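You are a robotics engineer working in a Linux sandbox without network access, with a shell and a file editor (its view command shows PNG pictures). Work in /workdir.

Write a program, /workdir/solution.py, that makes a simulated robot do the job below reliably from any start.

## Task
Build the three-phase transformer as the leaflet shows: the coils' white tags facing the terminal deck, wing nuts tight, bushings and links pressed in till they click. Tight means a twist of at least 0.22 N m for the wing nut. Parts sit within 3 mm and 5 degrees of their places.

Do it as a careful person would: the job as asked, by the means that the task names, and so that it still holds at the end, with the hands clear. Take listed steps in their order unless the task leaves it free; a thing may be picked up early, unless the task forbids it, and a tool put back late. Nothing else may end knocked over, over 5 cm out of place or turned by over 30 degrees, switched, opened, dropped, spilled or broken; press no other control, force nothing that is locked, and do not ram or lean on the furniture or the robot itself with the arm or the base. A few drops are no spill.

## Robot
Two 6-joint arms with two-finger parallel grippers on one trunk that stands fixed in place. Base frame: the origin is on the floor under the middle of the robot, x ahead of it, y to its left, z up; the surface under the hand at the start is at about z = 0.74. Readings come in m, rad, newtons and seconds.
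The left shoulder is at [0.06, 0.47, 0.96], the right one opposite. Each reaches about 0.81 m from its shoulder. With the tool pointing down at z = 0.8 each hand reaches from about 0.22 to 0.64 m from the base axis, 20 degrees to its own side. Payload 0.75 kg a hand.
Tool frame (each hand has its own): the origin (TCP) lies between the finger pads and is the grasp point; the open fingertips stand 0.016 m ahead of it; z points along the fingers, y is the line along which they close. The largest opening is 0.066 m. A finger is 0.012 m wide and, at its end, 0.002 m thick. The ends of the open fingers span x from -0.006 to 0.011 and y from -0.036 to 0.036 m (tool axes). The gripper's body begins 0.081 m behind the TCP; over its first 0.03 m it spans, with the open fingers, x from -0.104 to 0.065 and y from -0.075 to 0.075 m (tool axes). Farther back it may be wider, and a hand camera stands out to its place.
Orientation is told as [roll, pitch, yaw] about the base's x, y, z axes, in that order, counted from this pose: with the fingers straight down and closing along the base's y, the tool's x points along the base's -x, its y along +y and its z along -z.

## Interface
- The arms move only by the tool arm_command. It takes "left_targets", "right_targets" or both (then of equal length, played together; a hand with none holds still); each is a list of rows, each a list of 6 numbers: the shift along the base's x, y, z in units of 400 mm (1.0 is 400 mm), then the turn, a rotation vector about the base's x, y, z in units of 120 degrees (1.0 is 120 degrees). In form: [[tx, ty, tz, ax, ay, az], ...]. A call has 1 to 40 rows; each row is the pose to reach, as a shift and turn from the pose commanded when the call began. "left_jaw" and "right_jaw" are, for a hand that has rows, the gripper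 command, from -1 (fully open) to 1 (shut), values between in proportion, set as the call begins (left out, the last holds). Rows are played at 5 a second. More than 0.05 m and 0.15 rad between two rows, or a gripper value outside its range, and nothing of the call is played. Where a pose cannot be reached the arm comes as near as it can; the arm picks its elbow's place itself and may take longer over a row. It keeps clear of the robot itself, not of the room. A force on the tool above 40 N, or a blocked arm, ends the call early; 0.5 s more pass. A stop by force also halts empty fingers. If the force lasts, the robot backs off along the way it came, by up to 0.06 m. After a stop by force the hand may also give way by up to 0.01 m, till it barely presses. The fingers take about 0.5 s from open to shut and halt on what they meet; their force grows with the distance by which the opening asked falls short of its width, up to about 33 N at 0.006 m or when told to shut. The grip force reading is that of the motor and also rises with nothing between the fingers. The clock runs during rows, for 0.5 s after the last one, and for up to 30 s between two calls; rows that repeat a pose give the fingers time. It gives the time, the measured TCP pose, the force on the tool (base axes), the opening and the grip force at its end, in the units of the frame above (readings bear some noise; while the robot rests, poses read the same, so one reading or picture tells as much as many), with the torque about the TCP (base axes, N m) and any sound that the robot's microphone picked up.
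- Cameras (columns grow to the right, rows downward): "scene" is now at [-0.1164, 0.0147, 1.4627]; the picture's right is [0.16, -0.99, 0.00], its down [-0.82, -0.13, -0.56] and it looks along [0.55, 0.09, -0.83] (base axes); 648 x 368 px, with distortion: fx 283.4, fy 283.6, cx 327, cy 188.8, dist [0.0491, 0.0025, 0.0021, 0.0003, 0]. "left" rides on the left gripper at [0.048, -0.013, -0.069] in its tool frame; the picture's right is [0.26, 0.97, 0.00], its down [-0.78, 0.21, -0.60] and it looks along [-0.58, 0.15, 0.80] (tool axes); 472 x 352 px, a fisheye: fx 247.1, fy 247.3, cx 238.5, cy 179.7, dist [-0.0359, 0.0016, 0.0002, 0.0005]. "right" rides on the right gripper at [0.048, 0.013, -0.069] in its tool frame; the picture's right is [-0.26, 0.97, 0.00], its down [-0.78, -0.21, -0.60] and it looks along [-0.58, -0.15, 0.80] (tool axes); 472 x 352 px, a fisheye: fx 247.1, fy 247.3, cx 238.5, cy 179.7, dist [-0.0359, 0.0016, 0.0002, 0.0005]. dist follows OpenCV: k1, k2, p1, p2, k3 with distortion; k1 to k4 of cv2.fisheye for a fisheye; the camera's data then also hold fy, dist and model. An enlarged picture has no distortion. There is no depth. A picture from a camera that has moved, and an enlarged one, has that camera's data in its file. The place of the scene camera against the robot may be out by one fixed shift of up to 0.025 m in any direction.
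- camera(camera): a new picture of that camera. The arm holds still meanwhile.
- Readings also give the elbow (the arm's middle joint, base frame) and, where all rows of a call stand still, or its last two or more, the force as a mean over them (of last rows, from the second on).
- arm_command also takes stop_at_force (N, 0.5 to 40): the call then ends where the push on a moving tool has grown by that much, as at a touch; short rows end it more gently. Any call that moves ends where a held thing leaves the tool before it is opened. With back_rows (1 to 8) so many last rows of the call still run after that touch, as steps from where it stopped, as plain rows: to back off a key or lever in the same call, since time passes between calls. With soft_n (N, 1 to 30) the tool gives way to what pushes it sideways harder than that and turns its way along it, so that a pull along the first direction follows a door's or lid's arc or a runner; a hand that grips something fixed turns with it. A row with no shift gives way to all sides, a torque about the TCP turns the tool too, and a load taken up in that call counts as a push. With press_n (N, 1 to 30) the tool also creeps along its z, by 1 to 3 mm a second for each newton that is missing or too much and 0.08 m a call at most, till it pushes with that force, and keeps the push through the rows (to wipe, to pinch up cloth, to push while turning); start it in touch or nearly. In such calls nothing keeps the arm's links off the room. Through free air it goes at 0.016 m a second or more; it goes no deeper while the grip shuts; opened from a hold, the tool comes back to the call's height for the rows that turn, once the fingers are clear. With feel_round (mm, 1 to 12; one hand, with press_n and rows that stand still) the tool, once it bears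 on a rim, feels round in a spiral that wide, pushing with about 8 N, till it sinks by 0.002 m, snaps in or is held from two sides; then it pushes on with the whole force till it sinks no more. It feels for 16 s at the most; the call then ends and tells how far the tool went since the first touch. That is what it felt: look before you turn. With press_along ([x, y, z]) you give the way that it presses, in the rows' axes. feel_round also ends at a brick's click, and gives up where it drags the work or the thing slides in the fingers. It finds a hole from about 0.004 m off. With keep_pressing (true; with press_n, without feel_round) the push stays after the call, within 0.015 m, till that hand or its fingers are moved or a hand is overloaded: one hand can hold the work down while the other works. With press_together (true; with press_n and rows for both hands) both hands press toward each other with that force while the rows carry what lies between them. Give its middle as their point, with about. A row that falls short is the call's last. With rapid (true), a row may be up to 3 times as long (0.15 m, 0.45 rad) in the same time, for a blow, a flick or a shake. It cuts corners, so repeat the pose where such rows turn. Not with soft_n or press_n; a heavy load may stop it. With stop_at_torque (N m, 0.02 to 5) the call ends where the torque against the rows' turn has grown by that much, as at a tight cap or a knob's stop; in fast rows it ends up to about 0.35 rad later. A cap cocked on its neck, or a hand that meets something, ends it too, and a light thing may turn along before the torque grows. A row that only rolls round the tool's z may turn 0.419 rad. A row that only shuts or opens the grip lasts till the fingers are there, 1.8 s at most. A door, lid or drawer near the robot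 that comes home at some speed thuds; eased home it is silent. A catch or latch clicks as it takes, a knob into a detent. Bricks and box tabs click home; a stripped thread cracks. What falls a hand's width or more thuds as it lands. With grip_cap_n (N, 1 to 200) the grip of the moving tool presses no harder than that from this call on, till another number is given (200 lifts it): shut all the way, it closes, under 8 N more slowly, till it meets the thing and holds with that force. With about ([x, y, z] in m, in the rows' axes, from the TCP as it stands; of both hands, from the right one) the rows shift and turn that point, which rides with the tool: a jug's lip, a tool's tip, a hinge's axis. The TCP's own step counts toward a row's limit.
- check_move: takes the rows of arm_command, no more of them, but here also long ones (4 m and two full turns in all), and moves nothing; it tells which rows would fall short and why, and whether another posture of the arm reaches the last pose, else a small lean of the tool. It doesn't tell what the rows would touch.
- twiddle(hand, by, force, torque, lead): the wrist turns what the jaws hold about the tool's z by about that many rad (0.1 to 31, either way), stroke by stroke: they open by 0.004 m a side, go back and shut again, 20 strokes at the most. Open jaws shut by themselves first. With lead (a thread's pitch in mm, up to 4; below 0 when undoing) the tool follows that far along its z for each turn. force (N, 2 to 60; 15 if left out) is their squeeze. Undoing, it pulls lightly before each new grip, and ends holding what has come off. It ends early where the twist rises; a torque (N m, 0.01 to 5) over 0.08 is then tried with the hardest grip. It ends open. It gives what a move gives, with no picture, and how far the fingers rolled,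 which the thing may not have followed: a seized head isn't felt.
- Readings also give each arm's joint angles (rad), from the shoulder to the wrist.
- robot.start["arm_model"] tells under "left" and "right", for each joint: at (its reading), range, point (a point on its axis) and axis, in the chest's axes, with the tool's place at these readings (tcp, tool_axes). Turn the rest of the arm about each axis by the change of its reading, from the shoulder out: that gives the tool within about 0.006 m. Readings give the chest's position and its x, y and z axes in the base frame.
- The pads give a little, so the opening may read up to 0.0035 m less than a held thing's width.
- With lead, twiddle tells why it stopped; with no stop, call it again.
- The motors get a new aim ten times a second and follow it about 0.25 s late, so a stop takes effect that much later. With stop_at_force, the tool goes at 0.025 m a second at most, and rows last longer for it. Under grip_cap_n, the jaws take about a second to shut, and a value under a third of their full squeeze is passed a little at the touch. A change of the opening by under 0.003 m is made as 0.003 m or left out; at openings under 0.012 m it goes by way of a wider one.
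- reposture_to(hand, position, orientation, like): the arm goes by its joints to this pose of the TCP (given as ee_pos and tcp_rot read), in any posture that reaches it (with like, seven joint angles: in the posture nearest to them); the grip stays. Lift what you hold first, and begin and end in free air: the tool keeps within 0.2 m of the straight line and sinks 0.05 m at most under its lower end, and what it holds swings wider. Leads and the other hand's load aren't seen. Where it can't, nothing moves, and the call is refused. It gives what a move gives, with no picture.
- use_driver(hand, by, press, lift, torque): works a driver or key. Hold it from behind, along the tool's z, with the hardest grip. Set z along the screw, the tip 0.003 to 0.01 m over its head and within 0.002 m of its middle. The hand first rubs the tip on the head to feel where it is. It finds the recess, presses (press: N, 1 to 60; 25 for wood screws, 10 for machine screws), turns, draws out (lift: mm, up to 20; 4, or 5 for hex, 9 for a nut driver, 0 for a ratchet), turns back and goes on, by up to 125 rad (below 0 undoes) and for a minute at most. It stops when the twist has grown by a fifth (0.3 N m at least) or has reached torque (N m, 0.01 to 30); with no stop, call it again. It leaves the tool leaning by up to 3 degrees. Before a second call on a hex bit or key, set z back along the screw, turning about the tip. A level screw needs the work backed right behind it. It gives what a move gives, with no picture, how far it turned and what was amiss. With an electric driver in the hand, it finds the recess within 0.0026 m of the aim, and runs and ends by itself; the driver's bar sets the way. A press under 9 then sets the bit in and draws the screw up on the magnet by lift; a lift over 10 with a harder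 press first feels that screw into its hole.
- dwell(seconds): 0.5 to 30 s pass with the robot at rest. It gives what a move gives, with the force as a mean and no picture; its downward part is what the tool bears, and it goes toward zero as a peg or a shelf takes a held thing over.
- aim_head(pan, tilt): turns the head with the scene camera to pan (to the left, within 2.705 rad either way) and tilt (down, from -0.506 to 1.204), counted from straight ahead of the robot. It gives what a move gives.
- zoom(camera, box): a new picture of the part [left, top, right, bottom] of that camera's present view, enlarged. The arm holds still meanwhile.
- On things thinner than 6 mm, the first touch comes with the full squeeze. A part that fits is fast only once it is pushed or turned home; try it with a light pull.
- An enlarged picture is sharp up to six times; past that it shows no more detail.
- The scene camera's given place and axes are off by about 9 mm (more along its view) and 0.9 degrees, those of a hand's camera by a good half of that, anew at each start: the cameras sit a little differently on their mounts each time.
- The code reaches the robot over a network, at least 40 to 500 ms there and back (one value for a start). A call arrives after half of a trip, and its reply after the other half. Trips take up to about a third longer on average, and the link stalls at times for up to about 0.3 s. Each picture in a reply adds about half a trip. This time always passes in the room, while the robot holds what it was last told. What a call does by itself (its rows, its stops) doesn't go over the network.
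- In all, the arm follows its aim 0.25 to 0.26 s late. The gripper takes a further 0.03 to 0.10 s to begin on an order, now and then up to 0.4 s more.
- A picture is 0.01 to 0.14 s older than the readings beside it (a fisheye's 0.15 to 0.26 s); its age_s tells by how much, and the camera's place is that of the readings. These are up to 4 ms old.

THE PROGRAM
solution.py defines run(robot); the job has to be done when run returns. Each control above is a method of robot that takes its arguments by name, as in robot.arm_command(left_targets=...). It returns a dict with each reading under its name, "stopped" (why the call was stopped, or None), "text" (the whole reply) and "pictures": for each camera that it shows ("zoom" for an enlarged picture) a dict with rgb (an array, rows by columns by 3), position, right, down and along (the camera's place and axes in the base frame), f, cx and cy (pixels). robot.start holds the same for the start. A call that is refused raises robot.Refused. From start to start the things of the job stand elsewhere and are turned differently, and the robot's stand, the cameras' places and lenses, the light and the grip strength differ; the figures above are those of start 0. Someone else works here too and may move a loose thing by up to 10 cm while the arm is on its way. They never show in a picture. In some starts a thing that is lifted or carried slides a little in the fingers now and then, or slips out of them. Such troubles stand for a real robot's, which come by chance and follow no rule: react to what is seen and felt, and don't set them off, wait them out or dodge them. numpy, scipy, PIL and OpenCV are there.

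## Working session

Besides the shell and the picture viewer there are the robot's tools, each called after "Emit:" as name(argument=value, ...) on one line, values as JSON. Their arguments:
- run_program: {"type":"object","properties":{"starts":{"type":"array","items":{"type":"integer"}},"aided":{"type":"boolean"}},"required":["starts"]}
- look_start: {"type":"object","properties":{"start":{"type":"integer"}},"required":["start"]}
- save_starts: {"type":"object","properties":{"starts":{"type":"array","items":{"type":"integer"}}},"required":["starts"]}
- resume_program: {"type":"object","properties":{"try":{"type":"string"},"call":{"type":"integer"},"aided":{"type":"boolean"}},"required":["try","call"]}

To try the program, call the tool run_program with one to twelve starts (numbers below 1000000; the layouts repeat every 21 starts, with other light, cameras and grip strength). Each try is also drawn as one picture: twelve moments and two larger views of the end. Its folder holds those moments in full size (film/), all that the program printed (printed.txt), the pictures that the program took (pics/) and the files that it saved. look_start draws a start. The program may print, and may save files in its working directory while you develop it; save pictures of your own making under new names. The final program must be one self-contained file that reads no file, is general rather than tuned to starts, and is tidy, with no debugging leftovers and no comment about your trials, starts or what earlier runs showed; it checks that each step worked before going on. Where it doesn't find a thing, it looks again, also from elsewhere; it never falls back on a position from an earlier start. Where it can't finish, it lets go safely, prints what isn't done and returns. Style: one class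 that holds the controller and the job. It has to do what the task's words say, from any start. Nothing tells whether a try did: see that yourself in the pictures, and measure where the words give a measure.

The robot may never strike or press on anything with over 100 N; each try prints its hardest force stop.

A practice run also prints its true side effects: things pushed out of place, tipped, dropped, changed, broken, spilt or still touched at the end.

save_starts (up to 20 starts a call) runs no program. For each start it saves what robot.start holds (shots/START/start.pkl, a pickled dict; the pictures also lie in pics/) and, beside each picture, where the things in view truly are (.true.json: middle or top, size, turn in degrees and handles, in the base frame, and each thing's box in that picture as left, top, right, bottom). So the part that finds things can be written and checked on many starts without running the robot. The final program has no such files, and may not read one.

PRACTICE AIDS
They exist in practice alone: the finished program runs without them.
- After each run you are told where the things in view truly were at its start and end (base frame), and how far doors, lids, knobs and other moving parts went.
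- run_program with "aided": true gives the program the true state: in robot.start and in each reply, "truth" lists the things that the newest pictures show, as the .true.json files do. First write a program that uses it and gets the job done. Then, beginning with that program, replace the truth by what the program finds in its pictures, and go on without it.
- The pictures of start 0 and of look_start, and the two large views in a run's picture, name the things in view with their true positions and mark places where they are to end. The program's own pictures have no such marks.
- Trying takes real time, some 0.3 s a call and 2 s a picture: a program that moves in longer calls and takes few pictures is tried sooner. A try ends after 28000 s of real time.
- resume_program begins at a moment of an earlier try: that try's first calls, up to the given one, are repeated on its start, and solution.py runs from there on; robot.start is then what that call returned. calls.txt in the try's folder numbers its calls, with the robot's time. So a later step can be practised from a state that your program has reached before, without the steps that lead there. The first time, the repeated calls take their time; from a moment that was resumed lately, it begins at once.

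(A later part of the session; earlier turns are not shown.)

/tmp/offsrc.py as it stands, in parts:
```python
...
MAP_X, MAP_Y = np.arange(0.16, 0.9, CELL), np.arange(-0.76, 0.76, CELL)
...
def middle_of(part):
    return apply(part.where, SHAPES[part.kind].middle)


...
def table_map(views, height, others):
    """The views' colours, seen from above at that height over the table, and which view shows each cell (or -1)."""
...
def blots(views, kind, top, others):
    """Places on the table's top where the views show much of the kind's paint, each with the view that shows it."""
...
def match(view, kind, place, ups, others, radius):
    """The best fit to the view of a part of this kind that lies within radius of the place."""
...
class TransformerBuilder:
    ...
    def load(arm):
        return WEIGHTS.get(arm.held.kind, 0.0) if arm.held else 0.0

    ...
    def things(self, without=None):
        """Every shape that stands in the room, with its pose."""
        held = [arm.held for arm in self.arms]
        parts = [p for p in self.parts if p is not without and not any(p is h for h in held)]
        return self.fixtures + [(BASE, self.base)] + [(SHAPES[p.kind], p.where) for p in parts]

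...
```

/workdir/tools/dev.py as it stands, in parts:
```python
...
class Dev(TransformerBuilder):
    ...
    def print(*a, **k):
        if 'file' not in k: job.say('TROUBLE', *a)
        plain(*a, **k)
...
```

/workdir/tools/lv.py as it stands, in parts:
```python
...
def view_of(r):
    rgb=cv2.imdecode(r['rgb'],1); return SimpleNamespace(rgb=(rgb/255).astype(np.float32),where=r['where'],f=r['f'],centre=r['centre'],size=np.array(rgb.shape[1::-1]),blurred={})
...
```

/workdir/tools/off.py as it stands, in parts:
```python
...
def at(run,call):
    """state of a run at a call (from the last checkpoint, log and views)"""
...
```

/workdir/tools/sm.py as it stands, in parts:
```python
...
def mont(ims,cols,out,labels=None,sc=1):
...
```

```bash
cd /workdir && n=$(grep -n "MOVE yoke" runs/039_start116/say.txt | head -1 | cut -d: -f1); sed -n "$n,\$p" runs/039_start116/say.txt | cut -c1-160 | head -75; cat src/grips.py | sed -n '1,116p'
```

```text
[636 v214 1724s] MOVE yoke right relay 7.7 [ 318. -287.  751.] h-96t25F h90t25F [300.   0. 740.] w24 a0 M8.6/12.2
[639 v215 1738s]    part yoke 0.23/233 [24.5 18.8  0.2] [ 0.4 -0.1  0.2]
[639 v215 1738s] TROUBLE look round yoke
[640 v216 1738s] MOVE yoke right relay 7.7 [ 337. -352.  755.] h-81t28F h90t25F [300.   0. 740.] w24 a0 M7.8/12.2
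[643 v217 1748s]    part yoke 0.75/168 [-0.9  1.6 -5.7] [1.7 1.2 0.4]
[644 v217 1751s]      glide True err [-0.4 -0.3 -0.2] [-3.  2. -1.] F [0. 1. 2.] w 39.9
[645 v218 1751s]    part yoke 0.79/173 [ 1.2  1.3 -2.4] [ 0.4 -0.1  0.1]
[645 v218 1751s] MOVE yoke right relay 7.7 [ 338. -349.  752.] h-82t26F h90t25F [300.   0. 740.] w24 a0 M7.8/12.2
[648 v219 1754s]    part yoke 0.78/180 [-1.1 -1.5 -2.2] [ 0.2  0.4 -0. ]
[649 v219 1756s]      glide True err [1.8 0.6 0.1] [-2. -3. -3.] F [1. 1. 1.] w 39.9
[650 v220 1756s]    part yoke 0.82/158 [-0.4 -0.8  0.6] [-0.1  0.1 -0. ]
[651 v220 1758s]      glide True err [ 0.4 -0.1  0.7] [-3. -5. -5.] F [1. 0. 1.] w 39.9
[652 v220 1759s]      shut w 23.7 g 31.6 T [-0.23  0.19 -0.13]
[653 v220 1761s]      glide True err [-1.  -2.2  0.9] [-5.  5. -2.] F [  0.   0. -10.] w 23.7
[655 v222 1761s]    load True 0.58 6 [ 0.2 -0.1  1.8] [-0.9  0.   0.5]
[658 v224 1770s]    load True 0.62 6 [ 1.6  0.7 -4.7] [0.8 0.9 0.5]
[659 v224 1772s]      glide True err [-2.4 -2.8 -2.5] [-11.   4.   9.] F [-1.  0. -5.] w 23.7
[660 v224 1773s]      glide True err [0.2 1.5 1.4] [ 8. -4.  3.] F [-2. -3. -3.] w 23.7
[662 v224 1777s]      glide True err [-0.8  0.8  1.8] [ 4. -1.  6.] F [ 1.  4. -3.] w 41.8
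[663 v225 1777s]    part yoke 0.83/180 [-0.8 -0.7 -1.8] [-0.1  0.1  0.4]
[663 v225 1777s] MOVE yoke left seat d0 L0 4.4 [299.   1. 751.] h-90t55 h-89t55 [572.  29. 852.] w24 a0 M11.1/12.2
[668 v226 1796s]    part yoke 0.41/252 [ 6.3 -0.  -0.1] [-0.1  0.1 -0.2]
[669 v226 1798s]      glide True err [-0.3  1.8 -1.4] [5. 6. 5.] F [-1.  2.  1.] w 39.9
[670 v227 1798s]    part yoke 0.44/209 [-4.2  2.1  3.2] [-1.  -0.2 -0. ]
[671 v227 1800s]      glide True err [-1.1 -0.2 -0.4] [ 2. -1. -4.] F [-1.  2.  2.] w 39.9
[672 v227 1802s]      shut w 23.7 g 32.2 T [-0.08  0.11 -0.06]
[673 v227 1804s]      glide True err [-0.6 -3.1  4.3] [-17.   0.  -7.] F [  2.  -4. -10.] w 23.7
[675 v229 1804s]    load True 0.65 6 [1.4 0.  1.9] [0.3 0.  0.3]
[678 v231 1809s]    load True 0.64 6 [-1.2  0.7  2.3] [-0.7  0.7 -0.8]
[679 v231 1811s]      glide True err [-1.  -0.7  0.3] [-2. -5. -9.] F [-9.  4. -6.] w 23.7
[681 v233 1811s]    load True 0.6 6 [-0.1  0.2 -0. ] [-0.7  0.4  0.3]
[682 v234 1811s]    seat 0.67/109 [-1.7  0.9 -0.7] [ 0.  -0.  -0.3]
[683 v234 1814s]      glide True err [ 0.2 -0.7 -0.2] [1. 0. 6.] F [-9.  4. -5.] w 23.7
[684 v234 1815s]      glide True err [-0.2 -0.6  4.7] [-10.   4.   0.] F [ 1. -0. -0.] w 23.7
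[684 v234 1815s]     press from 28.2
[685 v234 1817s]        push 3 [-0.5  0.3 26.7] [-5. 10.  1.] F [-2.  1. -1.] w 23.7
[686 v234 1818s]        push 6 [-0.6  0.4 25.4] [-7.  4. -3.] F [-2. -0. -0.] w 23.7
[688 v234 1820s]     press True to 24.6
[689 v234 1821s]      glide True err [-0.  -0.1 21.6] [-35.   5.  -4.] F [-16.  13.  14.] w 23.7
[689 v234 1821s]     press from 22.6
[690 v234 1823s]        push 3 [ 0.   0.  22.9] [-13.   9.   1.] F [-2.  1.  3.] w 23.7
[691 v234 1824s]        push 6 [-0.1  0.1 23.1] [-9.  9.  1.] F [-2.  1.  1.] w 23.7
[693 v234 1826s]     press False to 23.1
[694 v234 1827s]      glide True err [ -0.6  -0.  -19.1] [ 30.  14. -17.] F [-12.   5. -16.] w 23.7
[695 v234 1829s]      glide True err [ -1.2   0.  -18.3] [ 29.   4. -10.] F [-13.   5. -25.] w 23.7
[696 v234 1830s]      glide True err [ -0.1  -0.2 -17.3] [22. 19. -8.] F [-13.   8. -30.] w 23.7
[696 v234 1830s] TROUBLE yoke: the hand did not rise
[696 v234 1830s]   put away, strength 12.2
[697 v234 1835s]    robot: arm_command ['stopped in row 4 (left hand): the held thing left the tool; the commanded pose is now the measured one'] stopped in row
[699 v234 1839s]      glide True err [ -2.7  -0.3 -25.7] [ 34.  30. -14.] F [ 5. -2. -0.] w 16.0
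[701 v235 1845s] INSPECT yoke False 0.37 [0. 0. 0.] [0. 0. 0.] []
[709 v243 1845s] SURVEY missing ['yoke']
[716 v245 1932s] SEARCH 2 missing []
[716 v245 1932s] MOVE yoke right slide press 3.5 [ 668. -327.  752.] h8t16 [-57. -57.   0.] w44
[720 v246 1977s]    part yoke 0.02/192 [0.8 0.2 0. ] [0.  0.  0.4]
[720 v246 1977s] TROUBLE look round yoke
[721 v247 1977s] TROUBLE yoke: the part is not where it was thought to be
[723 v247 2011s]      glide True err [ 1.9 -0.8 -0.9] [ 0. -4. -1.] F [ 7.  2. -1.] w 59.6
[725 v248 2017s] INSPECT yoke False 0.33 [0. 0. 0.] [0. 0. 0.] []
[733 v256 2017s] SURVEY missing ['yoke']
[740 v258 2082s] SEARCH 2 missing []
[740 v258 2082s] MOVE yoke right slide rake 6.4 [692.  72. 752.] h51t54 [-0. 18.  0.] w24
[741 v258 2119s] MOVE bushing left relay 9.0 [322. 521. 753.] h-165t21F h120t15F [333.  97. 753.] w26 a0 M5.9/12.2
[744 v259 2125s]    part bushing 0.72/224 [ 1.8 -1.8 -2.2] [ 1.  -0.6 -0.4]
[745 v259 2127s]      glide True err [ 1.4 -0.6 -0.6] [1. 1. 4.] F [0. 1. 2.] w 42.0
[746 v260 2127s]    part bushing 0.67/241 [ 0.1 -0.  -0. ] [-0.   0.  -0.2]
[747 v260 2129s]      glide True err [-0.6 -0.7 -0. ] [-2.  1.  3.] F [0. 0. 2.] w 42.0
[748 v260 2131s]      shut w 24.8 g 31.8 T [-0.06  0.01  0.02]
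[749 v260 2133s]      glide True err [-1.8 -0.1 -1. ] [5. 3. 4.] F [ 1.  0. -4.] w 24.8
[750 v261 2133s]    load True 0.61 4 [-0.  -0.   0.1] [-0.  0.  0.]
[752 v262 2138s]    load True 0.61 4 [-0. -0.  0.] [-0.  -0.   0.1]
[753 v262 2140s]      glide True err [ 1.4 -0.   1.1] [ 1. -4.  5.] F [-2.  4.  0.] w 24.8
[754 v262 2141s]      glide True err [ 0.9 -0.5  1.1] [-2. -2. -1.] F [ 1. -0.  6.] w 24.8
[756 v262 2144s]      glide True err [-0.7  0.4 -0.9] [ 1.  0. -1.] F [ 0. -1. -3.] w 42.6
[757 v263 2144s]    part bushing 0.67/210 [ 2.2  2.9 -0.2] [-1.7 -1.   0.1]
# ---------------------------------------------------------------- grips and seats

WIDEST = 0.066
HAND_CAMERA = np.array([0.048, 0.0, -0.069])


def pinches(width, point, depth, yaws=(0,), cost=0.0):
    """Tool poses in a part's frame that close on it across the yaw, with the pads that deep over the point (mm)."""
    pad = pose(np.array([-2.5, 0, -depth]) * MM)
    return [(pose(np.array(point) * MM, aimed(yaw, tilt)) @ pad, width * MM, cost)
            for yaw in yaws for tilt in np.radians(np.arange(-175, 180, 10))]


RAKE_GRIPS = [grip for grip in pinches(23.4, (0, 0, 5), 11, cost=3.0) if 0.7 < grip[0][2, 2] < 0.85]
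GULLET = np.array(list(product((-0.01, 0.0, 0.01), (-0.008, 0.0, 0.008), np.arange(-0.08, 0.0, 0.008))))
RAKE_HOLDS, RAKE_TIP = [inverse(tool) for tool, _, _ in RAKE_GRIPS[1:]], 0.053 * Z


@cache
def grips_of(kind):
    """The ways to hold a part that keep the rest of the gripper off it."""
    quarter, all_round = (np.pi / 2,), np.arange(24) * np.pi / 12
    found = {"ring": lambda: pinches(56, (0, 0, 9), 11),
             "inner": lambda: pinches(39, (0, 0, 54), 10) + pinches(39, (0, 0, 32), 9, cost=0.3),
             "yoke": lambda: pinches(24, (0, 0, 13), 9),
             "nut": lambda: pinches(36, (0, 0, 15), 12, quarter),
             "bushing": lambda: pinches(25.6, (0, 0, 27), 11) + RAKE_GRIPS,
             "link": lambda: pinches(36, (0, 0, 16), 13, quarter)}.get(
        kind, lambda: pinches(58, (0, 0, 47), 11, all_round))()
    usable = []
    for tool, width, cost in found:
        points, margins = gripper_skin("right", int(min(width / MM + 8, 66)))
        if clearance(apply(tool, points), margins, [(SHAPES[kind], pose())]) > 0:
            overhead = max(1 - np.linalg.norm(apply(tool, HAND_CAMERA)[:2]) / 0.04, 0)
            usable.append((tool, width, cost + overhead * (kind in ("nut", "bushing", "link"))))
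    tools, widths, costs = map(np.array, zip(*usable))
    return SimpleNamespace(tools=tools, widths=widths, costs=costs)


@cache
def hooks_of(kind):
    """Tool poses in a hollow part's frame that put both fingertips, or the upper one, down its bore."""
    found, top = [], SHAPES[kind].corners[:, 2].max()
    hands = [(0, 8, 0), (np.pi, 8, 0)] + [(side * np.pi / 2, opening, side * (opening / 2 + 1))
                                          for side in (1, -1) for opening in (32, 40, 50)]
    for tilt, (roll, opening, tip), ahead in product(np.radians(np.arange(0, 70, 5)), hands, (-10, -5, 0, 7, 14)):
        points, margins = gripper_skin("right", opening)
        for depth in (14, 10, 7, 4):
            tool = (pose((ahead * MM, 0, top - depth * MM), aimed(0, tilt) @ spin(2, roll))
                    @ pose(np.array([-2.5, -tip, -16]) * MM))
            if clearance(apply(tool, points), margins, [(SHAPES[kind], pose())]) > 0.0002:
                found.append((tool, opening * MM, 0.15 * (14 - depth)))
                break
    tools, widths, costs = map(np.array, zip(*found))
    return SimpleNamespace(tools=tools, widths=widths, costs=costs)


@cache
def skin_of(kind, spacing=0.008):
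    return skin(SHAPES[kind].solids, spacing)


def open_topped(part):
    return part.kind in WALLS and abs(part.where[2, 2]) > 0.9


def rough_pinches(tools, part, span, weight):
    """Centre these tool poses on what lies within span of them; returns them, the widths and how unsure each hold is."""
    middle, points = middle_of(part), apply(part.where, skin_of(part.kind, 0.0015 + 0.025 * SHAPES[part.kind].reach))
    points = points[np.linalg.norm((points - middle)[:, :2], axis=1) < 0.045]
    local = (points - tools[:, None, :3, 3]).astype(np.float32) @ tools[:, :3, :3].astype(np.float32)
    back = 0.016 - local[..., 2]
    inside = np.minimum(back, 0.005 + 0.3 * back - np.abs(local[..., 0] - 0.0025))
    inside[(back > 0.036) | (np.abs(local[..., 1]) > span)] = -1
    reaches, slopes, touches = [], [], []
    for side in (1, -1):
        rim, pad, core = (np.where(inside > margin, side * local[..., 1] - 0.095 * back, -1)
                          for margin in (-0.0015, 0.0, 0.003))
        near = pad > pad.max(1, keepdims=True) - 0.0007
        reaches.append(pad.max(1))
        slopes.append((rim.max(1) - core.max(1)) / 0.0045)
        touches.append((local * near[..., None]).sum(1) / near.sum(1, keepdims=True))
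    widths, slope = reaches[0] + reaches[1], np.maximum(*slopes)
    skew = np.linalg.norm((touches[0] - touches[1])[:, ::2], axis=1) / np.maximum(widths, 0.005)
    held = (tools @ pose((touches[0] + touches[1]) / 2))[:, :3, 3]
    lever = np.linalg.norm((held - middle)[:, :2], axis=1) * weight
    widest = min(0.028 if part.kind == "bushing" else 0.0595, 1.5 * span)
    sound = (widths > 0.005) & (widths < widest) & (slope < 0.7) & (skew < 1.1) & (lever < 0.06)
    return (tools @ pose(np.outer(reaches[0] - reaches[1], Y) / 2), widths,
            np.where(sound, 2 * sum(slopes) + 2 * skew + 25 * lever, np.inf))


def seat(kind, x, y, z, entry, yaw=None, releases=((0, 0),)):
    """A part's place on the base and the height of what it is threaded over (mm).

    It may be let go in any of the listed ways: so many mm short of its place and leaning by so many degrees.
    """
    where = pose(np.array([x, y, z]) * MM, spin(2, yaw or 0.0))
    ways = [SimpleNamespace(where=nudged(where, np.radians([0, 0, 0, 0, -lean, 0]), apply(where, 0.003 * Z)),
                            gap=gap * MM, lean=lean, cost=0.06 * gap + 0.4 * lean + 3 * (lean > 0)) for gap, lean in releases]
    mouth = z + 64 if kind in COILS else LIMB_TOP if kind in ("ring", "inner") else entry
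    return SimpleNamespace(kind=kind, where=where, rise=(entry - z) * MM, mouth=(mouth - z) * MM, releases=ways,
                           copies=np.array(ROUND) if yaw is None else KIT[kind].copies,
                           fast=kind not in ("nut", "bushing", "link"))


def seats_in_order():
    limbs = [(0, LIMB_TOP), (PITCH, STUD_TOP), (-PITCH, STUD_TOP)]
    slides = [(gap, 0) for gap in (0, 15, 30, 45, 60)]
    return ([seat("ring", 0, y, LIMB_FOOT, top, None, slides) for y, top in limbs]
            + [seat("inner", 0, y, LIMB_FOOT + 11, top, None, slides[:4]) for y, top in limbs]
            + [seat(kind, 0, y, LIMB_FOOT + 11, top, np.pi, slides[:4]) for kind, (y, top) in zip(COILS, limbs)]
            + [seat("yoke", 0, 0, LIMB_TOP, STUD_TOP, np.pi / 2, [(0, 0), (19, 5), (22, 10), (24, 15), (25, 20)])]
            + [seat("nut", 0, y, LIMB_TOP + 21, STUD_TOP) for y in (PITCH, -PITCH)]
            + [seat("bushing", PIN_X, y, DECK, PIN_TOP) for y in (0, PITCH, -PITCH)]
            + [seat("link", SOCKET_X, y, SOCKET_TOP, SOCKET_TOP + 8.3, np.pi / 2) for y in (34, -34)])
```

```bash
cd /workdir/tools && cat > s12.py <<'E'
from lv import *
d='/workdir/runs/039_start111/'; V=pickle.load(open(d+'views.pkl','rb'))
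i=next(i for i in range(len(V)-7) if all(v['camera']=='scene' for v in V[i:i+8]) and V[i+8]['camera']!='scene'); views=[view_of(r) for r in V[i:i+8]]
s=at('039_start111',91); top=s.top
rows=np.nonzero(top.any(1))[0]; cols=np.nonzero(top.any(0))[0]; print('top',MAP_X[rows[[0,-1]]],MAP_Y[cols[[0,-1]]])
others=[(b,w,0.001) for b,w in s.things()[len(s.fixtures):]]+[(*f,0.0) for f in s.fixtures]
for rank,(place,view) in enumerate(blots(views,'ring',top,others)[:4]):
    f=match(view,'ring',place,[Z],others,0.015); print(rank,(place*1000).round(),(middle_of(f)*1000).round(),round(f.merit,2))
col,src=table_map(views,0.0,[]); c=np.ascontiguousarray((np.clip(col*1.3,0,1)*255).astype(np.uint8)); cv2.drawContours(c,cv2.findContours(top,cv2.RETR_EXTERNAL,cv2.CHAIN_APPROX_SIMPLE)[0],-1,(255,0,0),1)
mont([c],1,'../v/t0.png',None,1.3)
import glob
for dd in sorted(glob.glob('/workdir/runs/039_start*/')):
    n=min(int(f.split('_')[-1][:-4]) for f in glob.glob(dd+'ckpt_*')); q=at(dd.split('/')[-2],n); t=q.top
    print(dd.split('/')[-2],MAP_X[np.nonzero(t.any(1))[0][[0,-1]]],MAP_Y[np.nonzero(t.any(0))[0][[0,-1]]],q.base[:2,3])
E
python s12.py; grep -n "PLATFORM\|CLUTTER\|LEAFLET" ../src/models.py | cut -c1-200
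```

```text
top [0.226 0.898] [-0.574  0.618]
0 [244. 290.] [231. 289. 745.] 0.6
039_start105 [0.214 0.898] [-0.678  0.512] [ 0.567 -0.085]
039_start106 [0.222 0.898] [-0.76   0.412] [ 0.571 -0.187]
039_start107 [0.226 0.898] [-0.476  0.714] [0.576 0.119]
039_start108 [0.216 0.898] [-0.724  0.468] [ 0.621 -0.127]
039_start109 [0.218 0.898] [-0.626  0.564] [ 0.621 -0.032]
039_start110 [0.214 0.898] [-0.624  0.568] [ 0.567 -0.026]
039_start111 [0.226 0.898] [-0.574  0.618] [0.578 0.021]
039_start112 [0.22  0.898] [-0.678  0.512] [ 0.57  -0.085]
039_start113 [0.216 0.898] [-0.576  0.614] [0.567 0.02 ]
039_start114 [0.222 0.898] [-0.572  0.618] [0.574 0.023]
039_start115 [0.224 0.898] [-0.674  0.516] [ 0.574 -0.078]
039_start116 [0.22  0.898] [-0.568  0.622] [0.572 0.029]
113:PLATFORM = (shape(box((-300, 170), (-700, 700), (700, 840), "dark", seen=False)), pose())
114:LEAFLET = shape(hull([(x, y, z) for x, z in ((125, 0), (255, 280), (320, 280), (320, 0)) for y in (-220, 220)], "white",
116:CLUTTER = shape(box((150, 800), (-700, 700), (700, 810), "dark", seen=False))
```

View /workdir/v/t0.png

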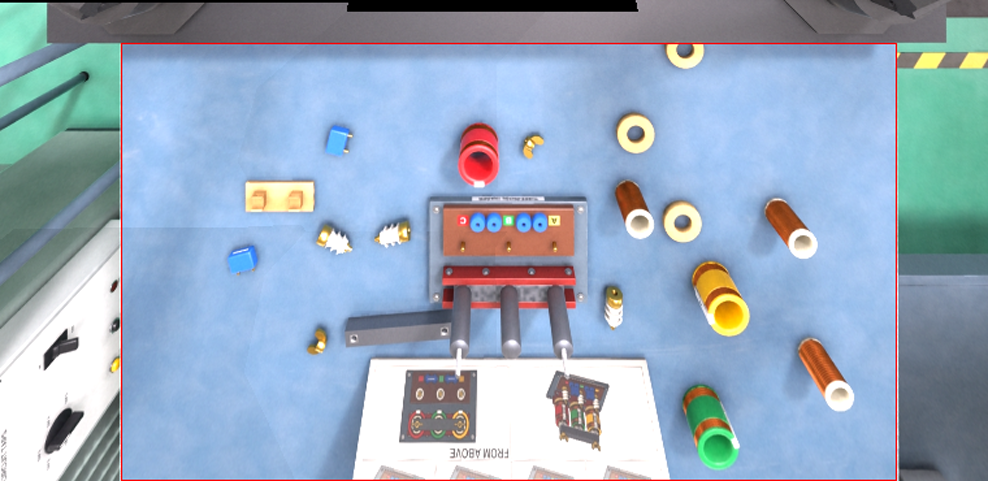

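```bash
cd /workdir && wc -l src/*.py
```

```text
    42 src/consts.py
   338 src/control.py
   208 src/finding.py
   116 src/grips.py
   212 src/handling.py
    11 src/head.py
   130 src/job.py
   142 src/kin.py
   116 src/models.py
   183 src/mounting.py
   324 src/planning.py
   182 src/raking.py
   151 src/shapes.py
   108 src/survey.py
   203 src/vision.py
  2466 total
```

```bash
cd /workdir && cat src/survey.py
```

```text
    # ------------------------------------------------------------ surveying the table

    def find_base(self):
        """Look for the base from the head, in several directions if need be."""
        for pan in (0.0, 0.25, -0.25):
            self.call("aim_head", pan=pan, tilt=0.9)
            self.lenses = dict(self.lenses, scene=self.call("camera", camera="scene")["pictures"]["scene"])
            view = self.scene_view(np.array(list(product((0.36, 0.8), pan + np.array([-0.38, 0.38]), (TABLE, 0.85)))))
            eye, fits = view.where[:3, 3], []
            tries = [slide(view, BASE, pose((x, pan + y, TABLE)), 0.035)
                     for x, y in product(np.arange(0.44, 0.75, 0.06), np.arange(-0.27, 0.28, 0.06))]
            for where, _ in sorted(tries, key=lambda entry: -entry[1])[:5]:
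                where = pose(eye + (where[:3, 3] - eye) * (TABLE - eye[2]) / (where[2, 3] - eye[2]))
                fits.append(refine([view], BASE, where, where, belief((30, 30, 1), (0.5, 0.5, 15)), (), (6, 5, 4, 3, 3)))
            best = max(fits, key=lambda fit: fit.support)
            if best.score > 0.55 and best.support > 150:
                self.base = pose((*best.where[:2, 3], TABLE), spin(2, turn_of(best.where)[2]))
                return True
        return False

    def calibrate(self):
        """Learn where the base stands and how far the arms' and the cameras' readings are out."""
        if not (all(self.park(arm) for arm in self.arms) and self.find_base()):
            return False
        self.fixtures = [PLATFORM, (LEAFLET, self.base), (CLUTTER, pose())]
        for arm in self.arms:
            if not any(self.calibrate_lens(arm, opening) > least for opening, least in ((0.04, 0.8), (0.026, 0.8), (0.04, 0.6))):
                return False
        for arm in self.arms:
            if not (any(self.calibrate_arm(arm) for _ in range(3)) and self.park(arm)):
                return False
        self.fixtures = [PLATFORM, (LEAFLET, self.base)]
        view, where = self.scene_view(apply(self.base, BASE.corners * 1.4)), self.base
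        for radius in (0.05, 0.012):
            where = slide(view, BASE, where, radius)[0]
        found = refine([view], BASE, where, where, belief(20, 0.9), (), (10, 8, 6, 4, 3, 3))
        self.scene_fix = self.base @ inverse(found.where)
        return found.score > 0.5

    def loose(self, kind=None):
        held = [arm.held for arm in self.arms]
        return [p for p in self.parts if p.seat is None and kind in (None, p.kind) and not any(p is h for h in held)]

    def perched(self, place):
        return [part for part in self.loose() if part.perch is place]

    def missing(self, kind):
        return KIT[kind].count - sum(part.kind == kind for part in self.parts)

    def forget(self, part):
        self.parts = [p for p in self.parts if p is not part]

    def gather(self, views):
        """Add the parts that these views show and that are not known yet."""
        for usual, kind in product((True, False), KIT):
            if self.missing(kind):
                others = self.blockers() + [(*fixture, 0.0) for fixture in self.fixtures if fixture[0] is not CLUTTER]
                false = [part for part in self.phantoms if part.kind == kind]
                for fit in seek(views, kind, self.missing(kind) + len(false), self.top, others,
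                                KIT[kind].ups[:1] if usual else KIT[kind].ups):
                    disproved = sum(np.linalg.norm(middle_of(fit) - middle_of(part)) < 0.012
                                    and abs(fit.where[:3, 2] @ part.where[:3, 2]) > 0.9 for part in false)
                    if self.missing(kind) and disproved < 2 and fit.merit > 0.6 * usual:
                        self.parts.append(SimpleNamespace(kind=kind, where=fit.where, perch=None, seat=None))

    def survey(self):
        """Look over the whole table from the head and bring the list of loose parts up to date."""
        for arm in self.arms:
            self.park(arm)
        views = [self.scene_view(np.array(list(product(xs, (y - 0.22, y + 0.22), (TABLE, TABLE + 0.06)))))
                 for xs in ((0.18, 0.52), (0.46, 0.82)) for y in (-0.51, -0.17, 0.17, 0.51)]
        if self.top is None:
            self.top = table_top(views)
        for part in self.perched(None):
            body, others, middle = SHAPES[part.kind], self.blockers(part), middle_of(part)
            view = max(views, key=lambda v: (v.size / 2 - np.abs(project(v, middle)[0] - v.size / 2)).min())
            found = refine([view], body, part.where, part.where, belief(3, 3), others, (6, 4, 3, 3))
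            if found.score < 0.45 and found.count > 0.4 * len(outline(view, body, part.where).index):
                self.forget(part)
        self.gather(views)

    def look_down(self, arm, point, halves):
        """Add the parts that the hand's camera shows in a box round the point, seen steeply and past what is in the way."""
        probes = point + np.array(list(product((-0.4, 0, 0.4), np.linspace(-0.6, 0.6, 7), [0]))) * halves

        def merit(q):
            tool = chain(arm.hand, q)[0]
            eye, covers = (tool @ arm.lens)[:3, 3], [(BASE, self.base), (fingers_shape(round(arm.opening / MM)), tool)]
            covers += [(SHAPES[arm.held.kind], tool @ arm.grip)] if arm.held else []
            return unit(eye - point)[2] - np.any([hidden(eye, probes, *cover, 0.002) for cover in covers], 0).mean()

        postures = self.outlooks(arm, point, (-0.6, 0.7), 0.6 if arm.held else 0.35)
        if len(postures) and self.travel(arm, max(postures, key=merit), 0.025):
            self.gather([self.hand_view(arm, point + CUBE * halves)])

    def search(self, kinds):
        """Look from the hands, behind the base first, till no part of these kinds is missing."""
        points = [apply(self.base, (0.075, y, 0)) for y in (-0.07, 0.07)]
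        points += [np.array([x, y, TABLE]) for y in (-0.17, -0.44, 0.17, 0.44) for x in (0.62, 0.36)]
        known, self.fixtures = self.fixtures, self.fixtures + [(CLUTTER, pose())]
        for point in points:
            if not any(map(self.missing, kinds)):
                break
            arm, other = sorted(self.arms, key=lambda arm: SIDE[arm.hand] * point[1])
            self.park(other)
            self.set_jaws(arm, WIDEST)
            self.look_down(arm, point, (0.14, 0.15, 0))
        self.fixtures = known
```

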